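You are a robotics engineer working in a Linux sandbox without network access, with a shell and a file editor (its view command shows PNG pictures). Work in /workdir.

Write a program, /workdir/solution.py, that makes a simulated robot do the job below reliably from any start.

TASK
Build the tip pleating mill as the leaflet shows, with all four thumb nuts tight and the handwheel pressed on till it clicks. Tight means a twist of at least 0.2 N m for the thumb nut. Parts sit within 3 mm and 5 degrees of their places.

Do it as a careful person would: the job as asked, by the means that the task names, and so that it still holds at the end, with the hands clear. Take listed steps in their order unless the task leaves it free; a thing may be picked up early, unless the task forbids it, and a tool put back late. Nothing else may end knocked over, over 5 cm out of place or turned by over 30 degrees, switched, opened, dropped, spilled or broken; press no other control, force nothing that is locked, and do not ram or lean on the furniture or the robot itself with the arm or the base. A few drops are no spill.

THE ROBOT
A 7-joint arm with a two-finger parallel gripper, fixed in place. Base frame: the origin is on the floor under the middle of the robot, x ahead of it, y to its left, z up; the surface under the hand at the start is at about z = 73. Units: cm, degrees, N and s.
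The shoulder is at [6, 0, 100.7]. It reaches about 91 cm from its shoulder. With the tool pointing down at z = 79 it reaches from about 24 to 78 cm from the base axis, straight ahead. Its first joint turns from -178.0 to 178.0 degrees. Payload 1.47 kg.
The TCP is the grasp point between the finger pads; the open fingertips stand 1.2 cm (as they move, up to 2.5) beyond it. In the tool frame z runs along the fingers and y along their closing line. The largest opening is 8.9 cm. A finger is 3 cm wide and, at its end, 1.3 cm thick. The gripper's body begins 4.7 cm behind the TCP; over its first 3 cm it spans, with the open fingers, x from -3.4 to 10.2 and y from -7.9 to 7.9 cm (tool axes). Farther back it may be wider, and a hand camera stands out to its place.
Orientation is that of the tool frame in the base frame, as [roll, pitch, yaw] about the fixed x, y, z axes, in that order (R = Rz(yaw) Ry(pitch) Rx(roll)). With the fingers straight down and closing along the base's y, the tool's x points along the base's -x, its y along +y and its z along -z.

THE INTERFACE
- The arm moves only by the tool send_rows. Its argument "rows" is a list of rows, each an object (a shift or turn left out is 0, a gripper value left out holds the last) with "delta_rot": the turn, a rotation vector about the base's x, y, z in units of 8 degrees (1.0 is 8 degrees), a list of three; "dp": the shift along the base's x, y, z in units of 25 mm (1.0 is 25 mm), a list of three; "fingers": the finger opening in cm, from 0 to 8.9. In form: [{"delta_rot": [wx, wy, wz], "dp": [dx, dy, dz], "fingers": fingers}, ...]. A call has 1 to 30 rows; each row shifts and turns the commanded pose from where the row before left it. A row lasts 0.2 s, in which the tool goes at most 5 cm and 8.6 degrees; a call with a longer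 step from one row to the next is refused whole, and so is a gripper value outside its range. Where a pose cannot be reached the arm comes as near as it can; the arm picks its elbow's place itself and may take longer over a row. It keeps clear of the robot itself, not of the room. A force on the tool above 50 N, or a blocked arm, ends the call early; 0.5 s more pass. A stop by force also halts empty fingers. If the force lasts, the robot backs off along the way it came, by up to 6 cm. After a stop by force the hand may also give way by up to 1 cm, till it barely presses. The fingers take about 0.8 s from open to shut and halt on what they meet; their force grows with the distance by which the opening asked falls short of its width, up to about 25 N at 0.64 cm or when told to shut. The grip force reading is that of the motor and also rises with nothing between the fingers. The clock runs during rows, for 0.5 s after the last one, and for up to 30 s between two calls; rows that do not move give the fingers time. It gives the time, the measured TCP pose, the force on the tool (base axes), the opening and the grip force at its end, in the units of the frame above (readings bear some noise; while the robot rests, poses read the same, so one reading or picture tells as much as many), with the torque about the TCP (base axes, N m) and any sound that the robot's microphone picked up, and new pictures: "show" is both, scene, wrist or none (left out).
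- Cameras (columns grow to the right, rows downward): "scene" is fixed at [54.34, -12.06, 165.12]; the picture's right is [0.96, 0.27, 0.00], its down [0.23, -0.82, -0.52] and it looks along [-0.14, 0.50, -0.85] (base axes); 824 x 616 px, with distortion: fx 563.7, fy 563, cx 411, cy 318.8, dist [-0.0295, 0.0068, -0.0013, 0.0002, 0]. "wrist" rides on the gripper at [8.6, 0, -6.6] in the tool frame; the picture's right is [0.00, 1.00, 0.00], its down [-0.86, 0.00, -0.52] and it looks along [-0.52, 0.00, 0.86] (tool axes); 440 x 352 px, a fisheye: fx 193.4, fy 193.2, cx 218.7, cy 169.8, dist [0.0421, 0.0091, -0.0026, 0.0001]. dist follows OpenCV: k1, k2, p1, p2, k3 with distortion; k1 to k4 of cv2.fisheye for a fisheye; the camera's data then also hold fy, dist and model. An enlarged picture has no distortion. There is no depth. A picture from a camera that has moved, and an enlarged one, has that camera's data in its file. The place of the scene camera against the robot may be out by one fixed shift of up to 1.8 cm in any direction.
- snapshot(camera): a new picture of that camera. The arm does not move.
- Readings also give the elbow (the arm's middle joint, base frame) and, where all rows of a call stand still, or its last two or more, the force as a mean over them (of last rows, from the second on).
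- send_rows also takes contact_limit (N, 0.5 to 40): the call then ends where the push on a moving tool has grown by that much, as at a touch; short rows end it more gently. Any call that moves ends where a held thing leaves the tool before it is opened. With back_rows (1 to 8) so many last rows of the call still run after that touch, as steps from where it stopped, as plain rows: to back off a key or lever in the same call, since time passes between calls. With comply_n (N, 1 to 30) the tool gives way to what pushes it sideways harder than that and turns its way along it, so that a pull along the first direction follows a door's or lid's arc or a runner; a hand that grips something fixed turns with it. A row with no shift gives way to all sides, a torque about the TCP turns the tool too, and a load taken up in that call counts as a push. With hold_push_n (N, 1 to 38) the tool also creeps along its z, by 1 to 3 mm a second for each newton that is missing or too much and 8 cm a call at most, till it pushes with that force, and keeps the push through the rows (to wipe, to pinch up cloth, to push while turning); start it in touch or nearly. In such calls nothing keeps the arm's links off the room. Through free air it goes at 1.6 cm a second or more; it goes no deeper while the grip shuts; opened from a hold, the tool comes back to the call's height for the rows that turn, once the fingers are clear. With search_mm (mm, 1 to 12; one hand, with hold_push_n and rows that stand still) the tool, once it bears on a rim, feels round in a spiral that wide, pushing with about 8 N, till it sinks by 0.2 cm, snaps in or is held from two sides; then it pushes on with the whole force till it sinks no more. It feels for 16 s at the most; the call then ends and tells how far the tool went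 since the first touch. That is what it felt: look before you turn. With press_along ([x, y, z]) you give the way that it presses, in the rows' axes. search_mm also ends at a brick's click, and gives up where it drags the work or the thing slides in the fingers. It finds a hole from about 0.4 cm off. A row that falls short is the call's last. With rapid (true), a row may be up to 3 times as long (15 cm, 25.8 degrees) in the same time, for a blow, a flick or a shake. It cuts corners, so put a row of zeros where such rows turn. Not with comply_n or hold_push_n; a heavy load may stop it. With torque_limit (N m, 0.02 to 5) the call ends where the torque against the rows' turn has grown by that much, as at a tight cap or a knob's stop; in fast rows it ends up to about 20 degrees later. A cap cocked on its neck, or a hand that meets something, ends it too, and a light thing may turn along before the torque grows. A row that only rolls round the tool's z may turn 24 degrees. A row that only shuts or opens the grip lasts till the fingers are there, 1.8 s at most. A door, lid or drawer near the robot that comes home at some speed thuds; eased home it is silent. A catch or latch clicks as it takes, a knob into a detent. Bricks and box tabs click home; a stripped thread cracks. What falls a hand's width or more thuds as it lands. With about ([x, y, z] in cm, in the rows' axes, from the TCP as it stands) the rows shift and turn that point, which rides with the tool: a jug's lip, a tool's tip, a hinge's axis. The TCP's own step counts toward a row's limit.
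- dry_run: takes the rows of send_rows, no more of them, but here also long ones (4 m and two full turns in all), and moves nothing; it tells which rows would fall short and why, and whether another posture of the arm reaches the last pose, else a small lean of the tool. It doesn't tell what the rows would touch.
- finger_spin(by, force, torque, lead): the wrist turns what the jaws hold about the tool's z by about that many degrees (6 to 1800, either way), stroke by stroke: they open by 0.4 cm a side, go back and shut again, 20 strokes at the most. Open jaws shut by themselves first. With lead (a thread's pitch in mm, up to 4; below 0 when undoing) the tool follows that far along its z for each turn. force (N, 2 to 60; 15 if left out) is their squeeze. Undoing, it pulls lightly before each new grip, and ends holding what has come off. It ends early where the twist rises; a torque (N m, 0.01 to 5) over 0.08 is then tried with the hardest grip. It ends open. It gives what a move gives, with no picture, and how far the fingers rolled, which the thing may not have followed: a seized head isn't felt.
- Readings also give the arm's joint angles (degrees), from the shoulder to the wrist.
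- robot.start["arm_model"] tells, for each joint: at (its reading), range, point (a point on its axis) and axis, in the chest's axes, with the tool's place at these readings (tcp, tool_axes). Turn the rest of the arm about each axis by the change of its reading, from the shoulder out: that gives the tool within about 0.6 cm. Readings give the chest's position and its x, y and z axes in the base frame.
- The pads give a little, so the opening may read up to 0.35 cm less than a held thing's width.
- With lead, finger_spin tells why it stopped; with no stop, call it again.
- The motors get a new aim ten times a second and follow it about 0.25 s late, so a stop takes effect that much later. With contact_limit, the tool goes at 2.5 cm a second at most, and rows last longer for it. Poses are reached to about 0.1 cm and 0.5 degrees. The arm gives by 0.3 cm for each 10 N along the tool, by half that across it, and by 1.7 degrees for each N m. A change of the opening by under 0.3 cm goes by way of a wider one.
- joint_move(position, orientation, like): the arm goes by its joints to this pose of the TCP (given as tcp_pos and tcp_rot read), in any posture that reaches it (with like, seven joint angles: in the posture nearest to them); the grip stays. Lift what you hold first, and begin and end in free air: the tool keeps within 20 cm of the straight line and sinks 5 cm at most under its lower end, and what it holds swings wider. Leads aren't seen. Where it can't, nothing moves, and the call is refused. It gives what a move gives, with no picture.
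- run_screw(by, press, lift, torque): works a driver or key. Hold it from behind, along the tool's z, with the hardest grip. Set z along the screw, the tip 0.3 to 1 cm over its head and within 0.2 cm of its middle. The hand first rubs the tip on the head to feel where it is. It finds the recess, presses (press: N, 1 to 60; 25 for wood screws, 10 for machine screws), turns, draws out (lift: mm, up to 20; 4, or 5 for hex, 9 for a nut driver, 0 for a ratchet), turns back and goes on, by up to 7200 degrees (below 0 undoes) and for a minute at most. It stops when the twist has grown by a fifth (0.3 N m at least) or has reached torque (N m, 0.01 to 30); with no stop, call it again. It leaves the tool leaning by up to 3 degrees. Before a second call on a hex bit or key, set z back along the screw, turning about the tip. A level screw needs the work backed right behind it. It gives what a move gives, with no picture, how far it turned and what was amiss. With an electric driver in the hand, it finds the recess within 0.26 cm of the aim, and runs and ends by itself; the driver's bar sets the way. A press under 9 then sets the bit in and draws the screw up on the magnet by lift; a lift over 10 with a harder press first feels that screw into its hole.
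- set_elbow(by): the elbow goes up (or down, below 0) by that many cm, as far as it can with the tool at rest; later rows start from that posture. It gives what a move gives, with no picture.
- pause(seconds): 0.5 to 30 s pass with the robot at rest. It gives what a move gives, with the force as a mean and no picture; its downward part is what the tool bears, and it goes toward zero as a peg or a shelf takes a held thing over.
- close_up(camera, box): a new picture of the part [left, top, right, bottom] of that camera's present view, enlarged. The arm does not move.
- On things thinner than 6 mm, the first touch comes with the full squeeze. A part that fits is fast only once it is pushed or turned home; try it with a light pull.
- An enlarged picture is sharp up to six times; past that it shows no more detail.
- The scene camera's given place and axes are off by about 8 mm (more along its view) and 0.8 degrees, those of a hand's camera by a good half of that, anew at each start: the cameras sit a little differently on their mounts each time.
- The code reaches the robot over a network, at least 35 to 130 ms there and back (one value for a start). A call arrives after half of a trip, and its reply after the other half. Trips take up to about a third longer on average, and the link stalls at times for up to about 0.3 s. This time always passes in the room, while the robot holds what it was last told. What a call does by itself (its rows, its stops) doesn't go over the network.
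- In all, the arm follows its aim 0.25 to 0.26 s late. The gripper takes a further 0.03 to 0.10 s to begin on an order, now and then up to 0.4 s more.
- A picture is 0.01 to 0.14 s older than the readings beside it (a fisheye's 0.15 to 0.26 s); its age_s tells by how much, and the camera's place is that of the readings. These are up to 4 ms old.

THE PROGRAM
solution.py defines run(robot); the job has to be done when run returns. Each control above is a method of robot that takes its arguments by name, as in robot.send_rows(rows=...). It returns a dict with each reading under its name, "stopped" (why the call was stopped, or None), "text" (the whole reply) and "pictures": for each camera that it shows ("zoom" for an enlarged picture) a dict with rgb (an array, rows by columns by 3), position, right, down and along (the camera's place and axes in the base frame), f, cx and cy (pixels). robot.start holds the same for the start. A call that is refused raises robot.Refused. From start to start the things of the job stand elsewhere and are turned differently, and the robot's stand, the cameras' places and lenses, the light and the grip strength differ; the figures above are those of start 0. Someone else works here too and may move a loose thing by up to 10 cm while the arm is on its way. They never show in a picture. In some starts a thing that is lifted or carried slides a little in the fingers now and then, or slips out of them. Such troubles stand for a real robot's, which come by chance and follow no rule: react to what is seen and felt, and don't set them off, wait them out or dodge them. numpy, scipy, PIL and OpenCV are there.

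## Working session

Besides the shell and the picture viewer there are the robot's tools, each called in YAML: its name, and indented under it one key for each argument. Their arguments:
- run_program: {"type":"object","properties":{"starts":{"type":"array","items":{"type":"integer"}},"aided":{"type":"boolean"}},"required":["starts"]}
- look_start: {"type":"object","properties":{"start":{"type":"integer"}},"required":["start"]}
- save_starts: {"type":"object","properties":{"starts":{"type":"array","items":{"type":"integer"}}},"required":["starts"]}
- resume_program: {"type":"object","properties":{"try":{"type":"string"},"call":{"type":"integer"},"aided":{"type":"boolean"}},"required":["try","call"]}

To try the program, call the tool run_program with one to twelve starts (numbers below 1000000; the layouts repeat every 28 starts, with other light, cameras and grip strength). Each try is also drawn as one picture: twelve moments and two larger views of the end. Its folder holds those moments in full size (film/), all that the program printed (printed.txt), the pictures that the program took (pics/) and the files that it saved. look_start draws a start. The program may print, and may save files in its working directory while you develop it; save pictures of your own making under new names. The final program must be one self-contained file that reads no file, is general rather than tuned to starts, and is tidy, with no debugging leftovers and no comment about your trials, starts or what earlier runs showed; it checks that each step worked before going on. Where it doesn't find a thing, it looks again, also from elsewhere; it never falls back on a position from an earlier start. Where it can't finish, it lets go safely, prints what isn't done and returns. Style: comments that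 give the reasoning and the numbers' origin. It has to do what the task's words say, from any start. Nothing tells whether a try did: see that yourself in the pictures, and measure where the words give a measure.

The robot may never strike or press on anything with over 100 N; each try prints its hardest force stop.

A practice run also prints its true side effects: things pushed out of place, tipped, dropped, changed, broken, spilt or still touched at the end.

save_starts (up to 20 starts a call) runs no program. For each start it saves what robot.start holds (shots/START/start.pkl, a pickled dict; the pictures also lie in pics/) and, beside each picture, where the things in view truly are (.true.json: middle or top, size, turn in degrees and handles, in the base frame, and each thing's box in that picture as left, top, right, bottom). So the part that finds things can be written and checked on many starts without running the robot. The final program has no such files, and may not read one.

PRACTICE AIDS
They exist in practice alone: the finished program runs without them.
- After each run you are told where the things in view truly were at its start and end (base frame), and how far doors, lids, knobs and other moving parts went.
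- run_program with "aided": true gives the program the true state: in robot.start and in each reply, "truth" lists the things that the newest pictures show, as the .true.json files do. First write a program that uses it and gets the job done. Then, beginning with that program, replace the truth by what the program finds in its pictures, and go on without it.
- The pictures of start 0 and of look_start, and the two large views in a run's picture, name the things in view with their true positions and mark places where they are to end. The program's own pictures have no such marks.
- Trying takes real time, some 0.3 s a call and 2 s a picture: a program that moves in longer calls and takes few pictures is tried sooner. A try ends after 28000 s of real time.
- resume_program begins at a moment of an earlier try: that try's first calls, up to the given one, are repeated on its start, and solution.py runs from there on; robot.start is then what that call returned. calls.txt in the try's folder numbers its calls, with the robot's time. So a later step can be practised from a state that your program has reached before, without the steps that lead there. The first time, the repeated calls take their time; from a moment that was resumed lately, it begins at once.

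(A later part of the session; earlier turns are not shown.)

run_program:
  starts: [0,3,5,8,11,17]
  aided: true

```text
start 0: the program ran to its end; ended at 1315 s after 347 calls; force stops 0; side effects: none; picture: runs/015_start0/film.png
truly, at the start (base frame, cm): brown bearing block middle [49.5, 57.5, 73.7], turned 106.0 degrees; brown bearing block middle [56.1, 51.3, 73.7], turned -105.0 degrees; white bearing block middle [25.1, 51.5, 74.5], turned 160.0 degrees; white bearing block middle [27.3, 72.7, 74.5], turned 93.0 degrees; blue bearing block middle [36.6, 72.5, 74.0], turned 137.0 degrees; blue bearing block middle [34.2, 47.0, 74.0], turned 177.0 degrees; steel roller middle [63.2, 33.9, 75.3], turned 42.0 degrees; brass roller middle [66.6, 39.1, 75.3], turned 42.0 degrees; feed guide middle [62.6, 16.7, 74.0], turned 91.0 degrees; catch tray middle [40.2, 61.5, 74.5], turned -168.0 degrees; handwheel middle [74.3, 29.4, 76.3], turned -138.0 degrees; thumb nut middle [63.2, 5.7, 73.7], turned -123.0 degrees; thumb nut middle [46.6, 19.7, 73.7], turned 138.0 degrees; thumb nut middle [33.2, 30.6, 73.7], turned -10.0 degrees; thumb nut middle [49.7, 28.1, 73.7], turned 35.0 degrees
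truly, at the end (base frame, cm): brown bearing block middle [39.9, 43.6, 77.3], turned -45.0 degrees; brown bearing block middle [47.7, 35.7, 77.3], turned -45.0 degrees; white bearing block middle [39.9, 43.6, 79.6], turned 135.0 degrees; white bearing block middle [47.7, 35.7, 79.6], turned 135.0 degrees; blue bearing block middle [47.7, 35.7, 82.1], turned 135.0 degrees; blue bearing block middle [39.9, 43.6, 82.1], turned 135.0 degrees; steel roller middle [44.8, 38.6, 78.1], turned 45.0 degrees; brass roller middle [43.8, 39.7, 81.1], turned 45.0 degrees; feed guide middle [39.4, 35.3, 80.0], turned -45.0 degrees; catch tray middle [49.0, 44.8, 75.7], turned -45.0 degrees; handwheel middle [50.5, 32.8, 78.1], turned -135.0 degrees; thumb nut middle [45.8, 33.7, 83.8], turned -132.0 degrees; thumb nut middle [37.9, 41.6, 83.8], turned 154.0 degrees; thumb nut middle [41.9, 45.5, 83.8], turned -30.0 degrees; thumb nut middle [49.8, 37.6, 83.8], turned 11.0 degrees
[49] take brown block False o 8.88 J7 141/146 off [0.02 0.01 6.49]
[51] survey wrist brown[ 0. 17.]>[-7. 17.] missing - 0.7s
[51] examine brown block False
steps 15 calls 347 real 1498 cpu 89

start 3: the program ran to its end; ended at 1130 s after 286 calls; force stops 0; side effects: none; picture: runs/015_start3/film.png
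truly, at the start (base frame, cm): brown bearing block middle [13.0, 53.0, 73.7], turned 159.0 degrees; brown bearing block middle [22.7, 66.7, 73.7], turned 30.0 degrees; white bearing block middle [18.4, 45.3, 74.5], turned -154.0 degrees; white bearing block middle [35.6, 77.8, 74.5], turned 23.0 degrees; blue bearing block middle [7.2, 64.5, 74.0], turned -29.0 degrees; blue bearing block middle [34.7, 57.8, 74.0], turned -104.0 degrees; steel roller middle [55.9, 32.1, 75.3], turned 61.0 degrees; brass roller middle [57.3, 38.1, 75.3], turned 61.0 degrees; feed guide middle [56.2, 15.1, 74.0], turned -141.0 degrees; catch tray middle [46.8, 53.2, 74.5], turned 37.0 degrees; handwheel middle [67.9, 31.4, 76.3], turned -119.0 degrees; thumb nut middle [32.7, 50.4, 73.7], turned 30.0 degrees; thumb nut middle [27.5, 29.0, 73.7], turned -71.0 degrees; thumb nut middle [78.4, 23.8, 73.7], turned -178.0 degrees; thumb nut middle [39.8, 28.6, 73.7], turned -133.0 degrees
truly, at the end (base frame, cm): brown bearing block middle [32.8, 43.6, 77.3], turned 135.0 degrees; brown bearing block middle [40.8, 35.6, 77.3], turned -45.0 degrees; white bearing block middle [32.8, 43.6, 79.6], turned -45.0 degrees; white bearing block middle [40.7, 35.6, 79.6], turned -45.0 degrees; blue bearing block middle [40.7, 35.6, 82.1], turned -45.0 degrees; blue bearing block middle [32.8, 43.5, 82.1], turned -45.0 degrees; steel roller middle [37.8, 38.5, 78.1], turned 45.0 degrees; brass roller middle [36.7, 39.6, 81.1], turned 45.0 degrees; feed guide middle [32.3, 35.2, 80.0], turned -45.0 degrees; catch tray middle [41.9, 44.7, 75.7], turned 135.0 degrees; handwheel middle [43.6, 32.8, 78.1], turned -135.0 degrees; thumb nut middle [34.8, 45.5, 83.8], turned 9.0 degrees; thumb nut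 middle [30.8, 41.6, 83.8], turned -104.0 degrees; thumb nut middle [38.7, 33.7, 83.8], turned -177.0 degrees; thumb nut middle [42.7, 37.6, 83.8], turned -160.0 degrees
[98] survey wrist thumb[-11.   5.]>[-9.  5.] missing - 0.7s
[112] survey wrist thumb[-9.  5.]>[-10.   5.] missing - 0.7s
steps 15 calls 286 real 1138 cpu 63

start 5: the program ran to its end; ended at 260 s after 139 calls; force stops 0; side effects: none; picture: runs/015_start5/film.png
truly, at the start (base frame, cm): brown bearing block middle [27.4, 25.3, 73.7], turned -90.0 degrees; brown bearing block middle [26.5, 34.5, 73.7], turned 120.0 degrees; white bearing block middle [36.7, 45.7, 74.5], turned 17.0 degrees; white bearing block middle [48.5, 45.3, 74.5], turned 74.0 degrees; blue bearing block middle [39.2, 59.1, 74.0], turned 163.0 degrees; blue bearing block middle [56.8, 38.2, 74.0], turned -83.0 degrees; steel roller middle [57.9, 6.6, 75.3], turned 40.0 degrees; brass roller middle [61.5, 11.7, 75.3], turned 40.0 degrees; feed guide middle [87.2, 17.9, 74.0], turned 164.0 degrees; catch tray middle [16.2, 40.3, 74.5], turned 81.0 degrees; handwheel middle [68.9, 1.7, 76.3], turned -140.0 degrees; thumb nut middle [51.1, -1.8, 73.7], turned -38.0 degrees; thumb nut middle [67.6, -10.5, 73.7], turned -78.0 degrees; thumb nut middle [63.8, 28.4, 73.7], turned 145.0 degrees; thumb nut middle [39.5, 30.3, 73.7], turned 30.0 degrees
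truly, at the end (base frame, cm): brown bearing block middle [43.4, 25.8, 77.3], turned -45.0 degrees; brown bearing block middle [24.3, 53.0, 73.9], turned -30.0 degrees; white bearing block middle [36.7, 45.7, 74.5], turned 17.0 degrees; white bearing block middle [48.5, 45.3, 74.5], turned 74.0 degrees; blue bearing block middle [39.2, 59.1, 74.0], turned 163.0 degrees; blue bearing block middle [56.8, 38.2, 74.0], turned -83.0 degrees; steel roller middle [57.9, 6.6, 75.3], turned 40.0 degrees; brass roller middle [61.5, 11.7, 75.3], turned 40.0 degrees; feed guide middle [87.2, 17.9, 74.0], turned 164.0 degrees; catch tray middle [16.2, 40.3, 74.5], turned 81.0 degrees; handwheel middle [68.9, 1.7, 76.3], turned -140.0 degrees; thumb nut middle [51.1, -1.8, 73.7], turned -38.0 degrees; thumb nut middle [67.6, -10.5, 73.7], turned -78.0 degrees; thumb nut middle [63.8, 28.4, 73.7], turned 145.0 degrees; thumb nut middle [41.7, 31.3, 73.7], turned 23.0 degrees
Not done: a brown block would not go into its place. Still to fit: brown block, steel roller, white block, white block, brass roller, blue block, blue block, thumb nut, thumb nut, thumb nut, thumb nut, handwheel, catch tray, feed guide
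[28] felt brown block [' [-0.04, -0.11, -0.02]'] stopped in row 5: it sank and bears agai
[40] SLIP brown block [-3.27 -1.98 18.14] o 0.0
[41] GO FAILED [-3.9  -3.45 18.49] [-3.47 -3.52 18.37] [-65.1, 27.0, 102.8, 130.0, -30.6, 60.2, 17.7]
[42] survey wrist +brown[-11.  -4.] thumb[-11.   0.]>[-11.   2.] missing - 1.5s
[134] GO FAILED [-38.19   5.21   9.81] [-38.24   5.2    9.81] [20.6, 45.6, 61.7, 102.8, -46.0, 60.8, 39.7]
[135] GO FAILED [-38.19   5.21   9.81] [-38.24   5.2    9.81] [20.6, 45.6, 61.7, 102.8, -46.0, 60.8, 39.7]
[136] GO FAILED [-38.19   5.21   9.81] [-38.24   5.2    9.81] [20.6, 45.6, 61.7, 102.8, -46.0, 60.8, 39.7]
[137] GO FAILED [-38.19   5.21   9.81] [-38.24   5.2    9.81] [20.6, 45.6, 61.7, 102.8, -46.0, 60.8, 39.7]
steps 1 calls 139 real 345 cpu 36

start 8: the program ran to its end; ended at 1223 s after 298 calls; force stops 0; side effects: none; picture: runs/015_start8/film.png
truly, at the start (base frame, cm): brown bearing block middle [22.9, 41.8, 73.7], turned -130.0 degrees; brown bearing block middle [30.8, 75.1, 73.7], turned -138.0 degrees; white bearing block middle [42.4, 57.4, 74.5], turned -92.0 degrees; white bearing block middle [33.4, 51.9, 74.5], turned 169.0 degrees; blue bearing block middle [27.6, 58.2, 74.0], turned -78.0 degrees; blue bearing block middle [6.4, 60.6, 74.0], turned 121.0 degrees; steel roller middle [61.6, 20.0, 75.3], turned 49.0 degrees; brass roller middle [64.4, 25.5, 75.3], turned 49.0 degrees; feed guide middle [57.2, 9.9, 74.0], turned -11.0 degrees; catch tray middle [18.3, 51.4, 74.5], turned 170.0 degrees; handwheel middle [73.2, 16.7, 76.3], turned -131.0 degrees; thumb nut middle [46.1, 19.0, 73.7], turned -15.0 degrees; thumb nut middle [31.9, 30.1, 73.7], turned 15.0 degrees; thumb nut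 middle [25.3, 47.9, 73.7], turned 65.0 degrees; thumb nut middle [78.6, 22.6, 73.7], turned -174.0 degrees; roller board middle [65.1, 21.0, 73.6], turned -41.0 degrees
truly, at the end (base frame, cm): brown bearing block middle [39.9, 43.6, 77.3], turned -45.0 degrees; brown bearing block middle [47.9, 35.7, 77.3], turned -45.0 degrees; white bearing block middle [47.8, 35.7, 79.6], turned -45.0 degrees; white bearing block middle [39.9, 43.6, 79.6], turned 135.0 degrees; blue bearing block middle [39.9, 43.6, 82.1], turned -45.0 degrees; blue bearing block middle [47.8, 35.7, 82.1], turned 135.0 degrees; steel roller middle [44.9, 38.6, 78.1], turned 45.0 degrees; brass roller middle [43.8, 39.6, 81.1], turned 45.0 degrees; feed guide middle [39.4, 35.2, 80.0], turned -45.0 degrees; catch tray middle [48.9, 44.7, 75.7], turned 135.0 degrees; handwheel middle [50.6, 32.9, 78.1], turned -135.0 degrees; thumb nut middle [49.8, 37.6, 83.8], turned -88.0 degrees; thumb nut middle [37.9, 41.6, 83.8], turned 21.0 degrees; thumb nut middle [41.9, 45.5, 83.8], turned -17.0 degrees; thumb nut middle [45.8, 33.7, 83.8], turned -163.0 degrees
[83] felt white block [' [-0.03, -0.07, -6.14]'] stopped in row 5: it sank and bears agai
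[117] survey wrist thumb[ -2. -15.]>[ -1. -17.] missing - 0.4s
[143] felt blue block [': [-0.05, -0.3, -3.22]'] stopped in row 5: it sank and bears agai
[149] survey wrist thumb[ -1. -17.]>[ -2. -15.] missing - 0.4s
steps 15 calls 298 real 1354 cpu 52

start 11: the program ran to its end; ended at 1863 s after 533 calls; force stops 0; side effects: none; picture: runs/015_start11/film.png
truly, at the start (base frame, cm): brown bearing block middle [33.0, 34.6, 73.7], turned 51.0 degrees; brown bearing block middle [34.8, 42.6, 73.7], turned 32.0 degrees; white bearing block middle [19.2, 48.9, 74.5], turned -107.0 degrees; white bearing block middle [57.8, 37.7, 74.5], turned -158.0 degrees; blue bearing block middle [49.5, 38.7, 74.0], turned -132.0 degrees; blue bearing block middle [20.7, 33.4, 74.0], turned 89.0 degrees; steel roller middle [66.8, 10.9, 75.3], turned 45.0 degrees; brass roller middle [69.9, 16.2, 75.3], turned 45.0 degrees; feed guide middle [65.1, -4.3, 74.0], turned 134.0 degrees; catch tray middle [41.2, 53.8, 74.5], turned 168.0 degrees; handwheel middle [78.1, 6.9, 76.3], turned -135.0 degrees; thumb nut middle [59.0, 7.0, 73.7], turned 40.0 degrees; thumb nut middle [65.3, 26.9, 73.7], turned 136.0 degrees; thumb nut middle [66.8, -13.8, 73.7], turned 167.0 degrees; thumb nut middle [39.2, 9.9, 73.7], turned -94.0 degrees
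truly, at the end (base frame, cm): brown bearing block middle [43.4, 25.9, 77.3], turned 135.0 degrees; brown bearing block middle [51.4, 18.0, 77.3], turned -45.0 degrees; white bearing block middle [51.4, 18.0, 79.6], turned -44.0 degrees; white bearing block middle [43.4, 25.9, 79.6], turned -45.0 degrees; blue bearing block middle [43.4, 25.9, 82.1], turned -45.0 degrees; blue bearing block middle [51.3, 18.0, 82.1], turned 136.0 degrees; steel roller middle [46.2, 23.0, 78.1], turned -135.0 degrees; brass roller middle [47.4, 22.0, 81.1], turned 45.0 degrees; feed guide middle [65.1, -4.3, 74.0], turned 134.0 degrees; catch tray middle [41.2, 53.8, 74.5], turned 168.0 degrees; handwheel middle [78.2, 6.8, 76.3], turned 46.0 degrees; thumb nut middle [41.4, 23.9, 83.8], turned 29.0 degrees; thumb nut middle [53.3, 19.9, 83.8], turned 67.0 degrees; thumb nut middle [49.4, 16.0, 83.8], turned 121.0 degrees; thumb nut middle [45.4, 27.9, 83.8], turned -119.0 degrees
Not done: a handwheel would not go into its place. Still to fit: handwheel, catch tray, feed guide
[513] NO PLAN handwheel [31.41 10.8   3.56]
[516] NO PLAN handwheel [31.45 10.8   3.53]
[519] NO PLAN handwheel [31.46 10.78  3.49]
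[522] NO PLAN handwheel [31.54 10.81  3.36]
[522] NO PLAN handwheel [31.54 10.81  3.36]
[525] NO PLAN handwheel [31.45 10.81  3.52]
[528] NO PLAN handwheel [31.43 10.81  3.58]
[531] NO PLAN handwheel [31.44 10.8   3.55]
steps 12 calls 533 real 2331 cpu 358

start 17: the program ran to its end; ended at 1209 s after 293 calls; force stops 0; side effects: none; picture: runs/015_start17/film.png
truly, at the start (base frame, cm): brown bearing block middle [36.6, 61.7, 73.7], turned -149.0 degrees; brown bearing block middle [35.9, 42.3, 73.7], turned 121.0 degrees; white bearing block middle [55.2, 44.9, 74.5], turned -103.0 degrees; white bearing block middle [9.3, 48.4, 74.5], turned 95.0 degrees; blue bearing block middle [50.2, 52.6, 74.0], turned 174.0 degrees; blue bearing block middle [29.6, 35.9, 74.0], turned 19.0 degrees; steel roller middle [72.6, 18.5, 75.3], turned 55.0 degrees; brass roller middle [74.8, 24.2, 75.3], turned 55.0 degrees; feed guide middle [64.1, -2.3, 74.0], turned 89.0 degrees; catch tray middle [28.4, 52.1, 74.5], turned -77.0 degrees; handwheel middle [84.4, 16.4, 76.3], turned -126.0 degrees; thumb nut middle [55.3, 7.9, 73.7], turned 78.0 degrees; thumb nut middle [48.2, 6.1, 73.7], turned -155.0 degrees; thumb nut middle [34.8, 21.1, 73.7], turned 124.0 degrees; thumb nut middle [41.1, 13.5, 73.7], turned -132.0 degrees; brown cone middle [-0.5, 79.3, 78.0], turned -45.0 degrees
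truly, at the end (base frame, cm): brown bearing block middle [51.4, 25.0, 77.3], turned 135.0 degrees; brown bearing block middle [43.4, 33.0, 77.3], turned 135.0 degrees; white bearing block middle [43.4, 32.9, 79.6], turned -45.0 degrees; white bearing block middle [51.4, 25.0, 79.6], turned 135.0 degrees; blue bearing block middle [51.3, 25.0, 82.1], turned 135.0 degrees; blue bearing block middle [43.4, 33.0, 82.1], turned -45.0 degrees; steel roller middle [48.4, 28.0, 78.1], turned 45.0 degrees; brass roller middle [47.4, 29.0, 81.1], turned 45.0 degrees; feed guide middle [43.0, 24.6, 80.0], turned -45.0 degrees; catch tray middle [52.4, 34.2, 75.7], turned -45.0 degrees; handwheel middle [54.2, 22.2, 78.1], turned -135.0 degrees; thumb nut middle [49.4, 23.1, 83.8], turned 63.0 degrees; thumb nut middle [41.4, 31.0, 83.8], turned -166.0 degrees; thumb nut middle [45.4, 34.9, 83.8], turned 106.0 degrees; thumb nut middle [53.3, 27.0, 83.8], turned -145.0 degrees
[12] survey wrist -brown[-18.   1.] -white[-6. 17.] -blue [-15.  19.] -thumb[ 17. -16.] -thumb[ -3. -15.] -thumb[  7. -1
[12] survey wrist +brown[-18.   1.] +white[-6. 17.] +blue [-15.  19.] +thumb[ -3. -14.] +thumb[ 17. -15.] +thumb[  6. -1
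[95] hold brass roller SLID sup 0.54/0.59 d [-0.1   0.02  0.09] rot -1.0 true-est [ 0.05 -0.05  0.23] tilt 90
[128] felt blue block [' [-0.07, -0.04, -0.91]'] stopped in row 5: it sank and bears agai
[273] hold feed guide SLID sup 0.60/0.65 d [-0.02 -0.01  0.5 ] rot 2.2 true-est [-0.03 -0.04  0.12] tilt 3
steps 15 calls 293 real 1323 cpu 61
```

```bash
cd /workdir && sed -n '8,200p' runs/015_start5/log.txt | cut -c1-215 | sed -E 's/the force on the tool changed by as much as was asked; the commanded pose.{0,30}/touch/' | head -75
```

```text
[19 42s] take brown block True o 1.79 J7 69/50 off [0.05 0.01 2.03]
[21 46s] hold brown block  sup 0.64/0.64 d [-0.    0.01 -0.  ] rot -0.0 true-est [0.04 0.06 0.02] tilt 0
[23 47s]     send_rows ['stopped in row 6: touch -0.6, -2.0] o 1.79
[25 50s]     send_rows ['stopped in row 7: touch -3.3, 1.0] o 1.79
[27 54s]     send_rows ['stopped in row 3: touch -1.3, -1.0] o 1.79
[28 55s]     send_rows ['the tool went since the first touch: [-0.04, -0.11, -0.02]', 'stopped in row 5: it sank and bears again, or is held from two sides; the commanded pose is now the measured o'] F [1.0, 1.5, -1
[28 70s] !! felt brown block [' [-0.04, -0.11, -0.02]'] stopped in row 5: it sank and bears agai
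[29 71s] push brown block True short -0.01 F [-0.7  0.8  2.7]
[32 75s] confirm brown block True 1 sup 0.70 [ 0.03 -0.08 -0.07] true-est [-0.01 -0.17 -0.05] tilt 0
[32 75s] plan brown block [-23.5  -5.9   0. ] direct w1.8 lean 0 spin -30 slack 32.2 cost 3.4 (0.1s)
[35 79s] examine brown block True sup 0.65 moved [-0.24  0.    0.  ] true-est [ 0.09 -0.1  -0.05] tilt 0
[35 79s] plan brown block [-23.7  -6.1   0. ] direct w1.8 lean 0 spin -30 slack 32.3 cost 3.3 (0.1s)
[38 84s] grip brown block  sup 0.60/0.60 d [-0.08 -0.08  0.08] rot -0.0 true-est [-0.01  0.02  0.05] tilt 0
[39 86s] take brown block True o 1.78 J7 54/30 off [ 0.04 -0.03  2.05]
[40 86s]     send_rows ['stopped in row 11: the held thing left the tool; the commanded pose is now the measured one'] F [1.7, -2.3, -0.8] o 0.0
[40 89s] !! SLIP brown block [-3.27 -1.98 18.14] o 0.0
[41 91s] !! GO FAILED [-3.9  -3.45 18.49] [-3.47 -3.52 18.37] [-65.1, 27.0, 102.8, 130.0, -30.6, 60.2, 17.7]
[42 91s] !! survey wrist +brown[-11.  -4.] thumb[-11.   0.]>[-11.   2.] missing - 1.5s
[42 91s] plan brown block [-11.5  -4.4   0.9] aside[-38.   5.   1.] w7.6 lean 0 spin -84 slack 31.9 cost 21.9 (2.1s)
[45 99s] examine brown block True sup 0.68 moved [-0.02 -0.13  0.  ] true-est [-0.04 -0.03  0.01] tilt 90
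[45 99s] plan brown block [-11.4  -4.5   0.9] aside[-38.   5.   1.] w7.6 lean 0 spin -84 slack 32.0 cost 21.4 (1.6s)
[48 107s] grip brown block  sup 0.52/0.51 d [-0.02 -0.08  0.02] rot -0.0 true-est [0.01 0.02 0.01] tilt 90
[49 109s] take brown block True o 7.61 J7 105/84 off [ 0.03 -0.04  1.9 ]
[51 113s] hold brown block  sup 0.69/0.72 d [-0.01 -0.   -0.01] rot -0.0 true-est [ 0.02  0.   -0.  ] tilt 90
[53 114s]     send_rows ['stopped in row 9: touch0.1, 0.3] o 7.61
[55 120s] plan brown block [-38.1   5.    0.9] aside[-38.   5.   1.] w7.6 lean 0 spin -100 slack 16.9 cost 19.7 (0.3s)
[58 122s] examine brown block True sup 0.68 moved [0.05 0.06 0.  ] true-est [-0.05 -0.04  0.01] tilt 90
[58 122s] plan brown block [-38.1   5.1   0.9] aside[-38.   5.   1.] w7.6 lean 0 spin -100 slack 16.8 cost 19.7 (0.4s)
[61 129s] grip brown block  sup 0.64/0.64 d [-0.03 -0.08  0.03] rot -0.0 true-est [-0.01  0.03  0.01] tilt 90
[62 131s] take brown block True o 7.61 J7 127/100 off [-0.06 -0.04  2.05]
[64 133s] hold brown block  sup 0.70/0.72 d [ 0.02 -0.   -0.02] rot 0.0 true-est [0.01 0.   0.04] tilt 90
[66 135s]     send_rows ['stopped in row 9: touch -0.6, -0.2] o 7.61
[68 140s] plan brown block [-38.1   4.9   0.9] aside[-38.   5.   1.] w1.5 lean 0 spin -10 slack 17.0 cost 19.8 (0.5s)
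[71 145s] examine brown block True sup 0.71 moved [-0.08  0.01  0.  ] true-est [ 0.07 -0.09  0.01] tilt 90
[71 145s] plan brown block [-38.2   4.9   0.9] aside[-38.   5.   1.] w1.5 lean 0 spin -11 slack 17.0 cost 19.4 (0.4s)
[74 152s] grip brown block  sup 0.63/0.63 d [-0.05 -0.05  0.11] rot -0.0 true-est [0.05 0.03 0.01] tilt 90
[75 154s] take brown block True o 1.46 J7 43/10 off [-0.03 -0.06  2.14]
[77 156s] hold brown block  sup 0.69/0.70 d [-0.02  0.    0.03] rot -0.0 true-est [-0.03 -0.01 -0.  ] tilt 91
[79 157s]     send_rows ['stopped in row 9: touch -0.9, 2.3] o 1.46
[81 163s] plan brown block [-38.5   5.    0.9] aside[-38.   5.   1.] w1.5 lean 0 spin -11 slack 16.8 cost 19.3 (0.4s)
[84 165s] examine brown block True sup 0.71 moved [-0.07  0.06  0.  ] true-est [ 0.06 -0.02  0.01] tilt 90
[84 165s] plan brown block [-38.6   5.    0.9] aside[-39.   5.   1.] w1.5 lean 0 spin -11 slack 16.7 cost 19.3 (0.3s)
[87 172s] grip brown block  sup 0.60/0.60 d [-0.04 -0.05  0.03] rot -0.0 true-est [0.02 0.04 0.01] tilt 90
[88 174s] take brown block True o 1.49 J7 44/11 off [0.09 0.01 2.08]
[90 176s] hold brown block  sup 0.68/0.69 d [-0.01  0.    0.02] rot -0.0 true-est [-0.01  0.01  0.03] tilt 90
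[92 177s]     send_rows ['stopped in row 9: touch -1.4, 3.0] o 1.49
[94 183s] plan brown block [-38.6   5.1   0.9] aside[-39.   5.   1.] w1.5 lean 0 spin -11 slack 16.7 cost 19.3 (0.3s)
[97 185s] examine brown block True sup 0.72 moved [-0.08  0.07  0.  ] true-est [ 0.05 -0.08  0.01] tilt 90
[97 185s] plan brown block [-38.7   5.1   0.9] aside[-39.   5.   1.] w1.5 lean 0 spin -11 slack 16.6 cost 19.3 (0.3s)
[100 191s] grip brown block  sup 0.61/0.61 d [-0.05 -0.06  0.02] rot -0.0 true-est [-0.03  0.01  0.01] tilt 90
[101 193s] take brown block True o 1.47 J7 44/11 off [-0.05  0.03  2.03]
[103 195s] hold brown block  sup 0.69/0.70 d [-0.03 -0.    0.04] rot 0.0 true-est [-0.03 -0.06  0.03] tilt 90
[105 197s]     send_rows ['stopped in row 8: touch-0.6, -0.5] o 1.47
[107 202s] plan brown block [-38.7   5.1   0.9] aside[-39.   5.   1.] w1.5 lean 0 spin -11 slack 16.7 cost 19.3 (0.3s)
[110 204s] examine brown block True sup 0.71 moved [-0.1   0.05  0.  ] true-est [ 0.09 -0.05  0.01] tilt 90
[110 204s] plan brown block [-38.8   5.1   0.9] aside[-39.   5.   1.] w1.5 lean 0 spin -11 slack 16.6 cost 19.3 (0.4s)
[113 210s] grip brown block  sup 0.61/0.61 d [-0.09 -0.05  0.06] rot 0.0 true-est [-0.01 -0.04  0.01] tilt 90
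[114 213s] take brown block True o 1.46 J7 43/11 off [ 0.1  -0.03  2.07]
[116 215s] hold brown block  sup 0.67/0.68 d [-0.05  0.    0.07] rot 0.0 true-est [ 0.   -0.07  0.04] tilt 90
[118 216s]     send_rows ['stopped in row 9: touch0.1, 0.0] o 1.46
[120 222s] plan brown block [-38.9   5.1   0.9] aside[-39.   5.   1.] w1.5 lean 0 spin -11 slack 16.5 cost 19.4 (0.4s)
[123 224s] examine brown block True sup 0.71 moved [-0.1   0.07  0.  ] true-est [ 0.13 -0.05  0.01] tilt 90
[123 224s] plan brown block [-39.1   5.1   0.9] aside[-39.   5.   1.] w1.5 lean 0 spin -12 slack 16.5 cost 19.4 (0.4s)
[126 230s] grip brown block  sup 0.59/0.59 d [-0.08 -0.05  0.07] rot 0.0 true-est [-0.03 -0.01  0.01] tilt 90
[127 232s] take brown block True o 1.54 J7 43/12 off [ 0.02 -0.02  1.96]
[129 234s] hold brown block  sup 0.64/0.65 d [-0.05 -0.    0.08] rot 0.0 true-est [-0.03 -0.07  0.02] tilt 89
[131 236s]     send_rows ['stopped in row 9: touch-0.6, 0.5] o 1.48
[133 242s] plan brown block [-39.    5.    0.9] aside[-39.   5.   1.] w1.5 lean 0 spin -11 slack 16.6 cost 19.4 (0.3s)
[134 244s] !! GO FAILED [-38.19   5.21   9.81] [-38.24   5.2    9.81] [20.6, 45.6, 61.7, 102.8, -46.0, 60.8, 39.7]
[134 244s] plan brown block [-39.    5.    0.9] aside[-39.   5.   1.] w1.5 lean 0 spin -11 slack 16.6 cost 19.4 (0.3s)
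[135 246s] !! GO FAILED [-38.19   5.21   9.81] [-38.24   5.2    9.81] [20.6, 45.6, 61.7, 102.8, -46.0, 60.8, 39.7]
[135 246s] plan brown block [-39.    5.    0.9] aside[-39.   5.   1.] w1.5 lean 0 spin -11 slack 16.6 cost 19.4 (0.3s)
[136 248s] !! GO FAILED [-38.19   5.21   9.81] [-38.24   5.2    9.81] [20.6, 45.6, 61.7, 102.8, -46.0, 60.8, 39.7]
[136 248s] plan brown block [-39.    5.    0.9] aside[-39.   5.   1.] w1.5 lean 0 spin -11 slack 16.6 cost 19.4 (0.4s)
[137 250s] !! GO FAILED [-38.19   5.21   9.81] [-38.24   5.2    9.81] [20.6, 45.6, 61.7, 102.8, -46.0, 60.8, 39.7]
```

```bash
cd /workdir && grep -E "steel" runs/015_start11/log.txt | cut -c1-200; grep -m1 -A32 "plan handwheel" runs/015_start11/log.txt | cut -c1-215 | sed -E 's/the force on the tool changed by as much as was asked; the commanded pose.{0,30}/touch/'
```

```text
[52 100s] plan steel roller [20.   5.9  2.2] direct w3.0 lean 0 spin 123 slack 11.6 cost 2.4 (0.4s)
[55 105s] examine steel roller True sup 0.54 moved [-0.07 -0.14  0.06] true-est [ 2.26 -2.16 -0.01] tilt 90
[55 105s] plan steel roller [20.   5.8  2.3] direct w3.0 lean 0 spin 124 slack 11.7 cost 1.8 (0.2s)
[58 111s] grip steel roller  sup 0.46/0.48 d [-0.01  0.04  0.01] rot 0.0 true-est [ 2.25 -2.17 -0.01] tilt 90
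[59 113s] take steel roller True o 2.91 J7 -140/-124 off [ 0.11 -0.04  2.14]
[62 121s] hold steel roller  sup 0.48/0.52 d [-0.02 -0.    0.15] rot -0.0 true-est [-2.25  2.2  -0.17] tilt 90
[66 131s] push steel roller True short 0.15 F [ 0.5  0.1 -2.5]
[69 134s] confirm steel roller True 1 sup 0.42 [-0.05 -0.02 -0.02] true-est [-2.23  2.19  0.  ] tilt 90
[258 1103s] plan handwheel [31.4 10.9  3.2] direct w5.0 lean 15 spin 133 slack 4.7 cost 3.1 (1.0s)
[261 1108s] examine handwheel True sup 0.63 moved [ 0.01 -0.06 -0.04] true-est [0.01 0.01 0.1 ] tilt 90
[261 1108s] plan handwheel [31.4 10.9  3.2] direct w5.0 lean 15 spin 135 slack 4.6 cost 2.9 (0.6s)
[264 1114s] grip handwheel  sup 0.68/0.68 d [-0.08  0.06  0.02] rot -0.0 true-est [0.02 0.02 0.1 ] tilt 90
[265 1116s] take handwheel True o 5.01 J7 -132/-135 off [-0.13 -0.54  1.96]
[267 1120s] hold handwheel  sup 0.70/0.70 d [-0. -0.  0.] rot 0.0 true-est [0.01 0.06 0.06] tilt 90
[274 1136s] !! press False [10.82  0.04  5.09]
[276 1141s] hold handwheel  sup 0.69/0.69 d [-0.01 -0.    0.  ] rot 0.0 true-est [-0.05  0.02  0.12] tilt 90
[283 1157s] !! press False [10.04 -0.01  5.14]
[285 1162s] hold handwheel  sup 0.70/0.70 d [-0.01 -0.    0.  ] rot -0.0 true-est [0.01 0.04 0.1 ] tilt 89
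[292 1178s] !! press False [9.96 0.06 5.29]
[294 1183s] hold handwheel  sup 0.70/0.70 d [-0.01 -0.    0.  ] rot -0.0 true-est [-0.05 -0.01  0.07] tilt 89
[296 1186s] hold handwheel  sup 0.68/0.68 d [-0. -0.  0.] rot -0.0 true-est [-0.04  0.05  0.1 ] tilt 90
[298 1188s]     send_rows ['stopped in row 9: touch-0.2, 0.3] o 5.01
[300 1193s] plan handwheel [31.5 10.9  3.2] direct w5.0 lean 15 spin 134 slack 4.6 cost 2.9 (0.5s)
[303 1195s] examine handwheel True sup 0.63 moved [ 0.01  0.02 -0.  ] true-est [-0.07 -0.01  0.1 ] tilt 90
[303 1195s] plan handwheel [31.5 10.9  3.2] direct w5.0 lean 15 spin 135 slack 4.6 cost 3.0 (0.5s)
[306 1202s] grip handwheel  sup 0.68/0.68 d [-0.07  0.06  0.04] rot 0.0 true-est [-0.08 -0.02  0.1 ] tilt 90
[307 1203s] take handwheel True o 5.01 J7 -131/-135 off [-0.1  -0.47  1.98]
[309 1207s] hold handwheel  sup 0.69/0.69 d [ 0.01 -0.   -0.01] rot -0.0 true-est [0.01 0.06 0.07] tilt 90
[316 1223s] !! press False [ 9.94 -0.07  5.27]
[318 1228s] hold handwheel  sup 0.68/0.68 d [ 0.01 -0.01 -0.01] rot -0.0 true-est [ 0.03 -0.01  0.01] tilt 89
[325 1244s] !! press False [10.06  0.26  4.89]
[327 1249s] hold handwheel  sup 0.68/0.68 d [ 0.01 -0.   -0.01] rot 0.0 true-est [0.02 0.01 0.09] tilt 89
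[334 1264s] !! press False [10.03  0.19  5.03]
[336 1269s] hold handwheel  sup 0.68/0.68 d [ 0.01 -0.01 -0.01] rot -0.0 true-est [-0.05  0.07  0.08] tilt 89
[338 1273s] hold handwheel  sup 0.67/0.67 d [ 0.01 -0.   -0.01] rot 0.0 true-est [-0.07  0.03  0.08] tilt 90
[340 1275s]     send_rows ['stopped in row 8: touch -1.5, -0.5] o 5.01
[342 1280s] plan handwheel [31.4 10.9  3.2] direct w5.0 lean 15 spin 135 slack 4.5 cost 3.0 (0.6s)
[345 1282s] examine handwheel True sup 0.63 moved [-0.15 -0.16 -0.02] true-est [-0.08  0.02  0.12] tilt 90
[345 1282s] plan handwheel [31.4 10.7  3.2] direct w5.0 lean 15 spin 135 slack 4.7 cost 3.0 (0.5s)
[348 1288s] grip handwheel  sup 0.67/0.67 d [-0.03  0.05 -0.  ] rot 0.0 true-est [-0.09  0.02  0.12] tilt 90
[349 1290s] take handwheel True o 5.04 J7 -131/-135 off [ 0.06 -0.54  1.9 ]
```

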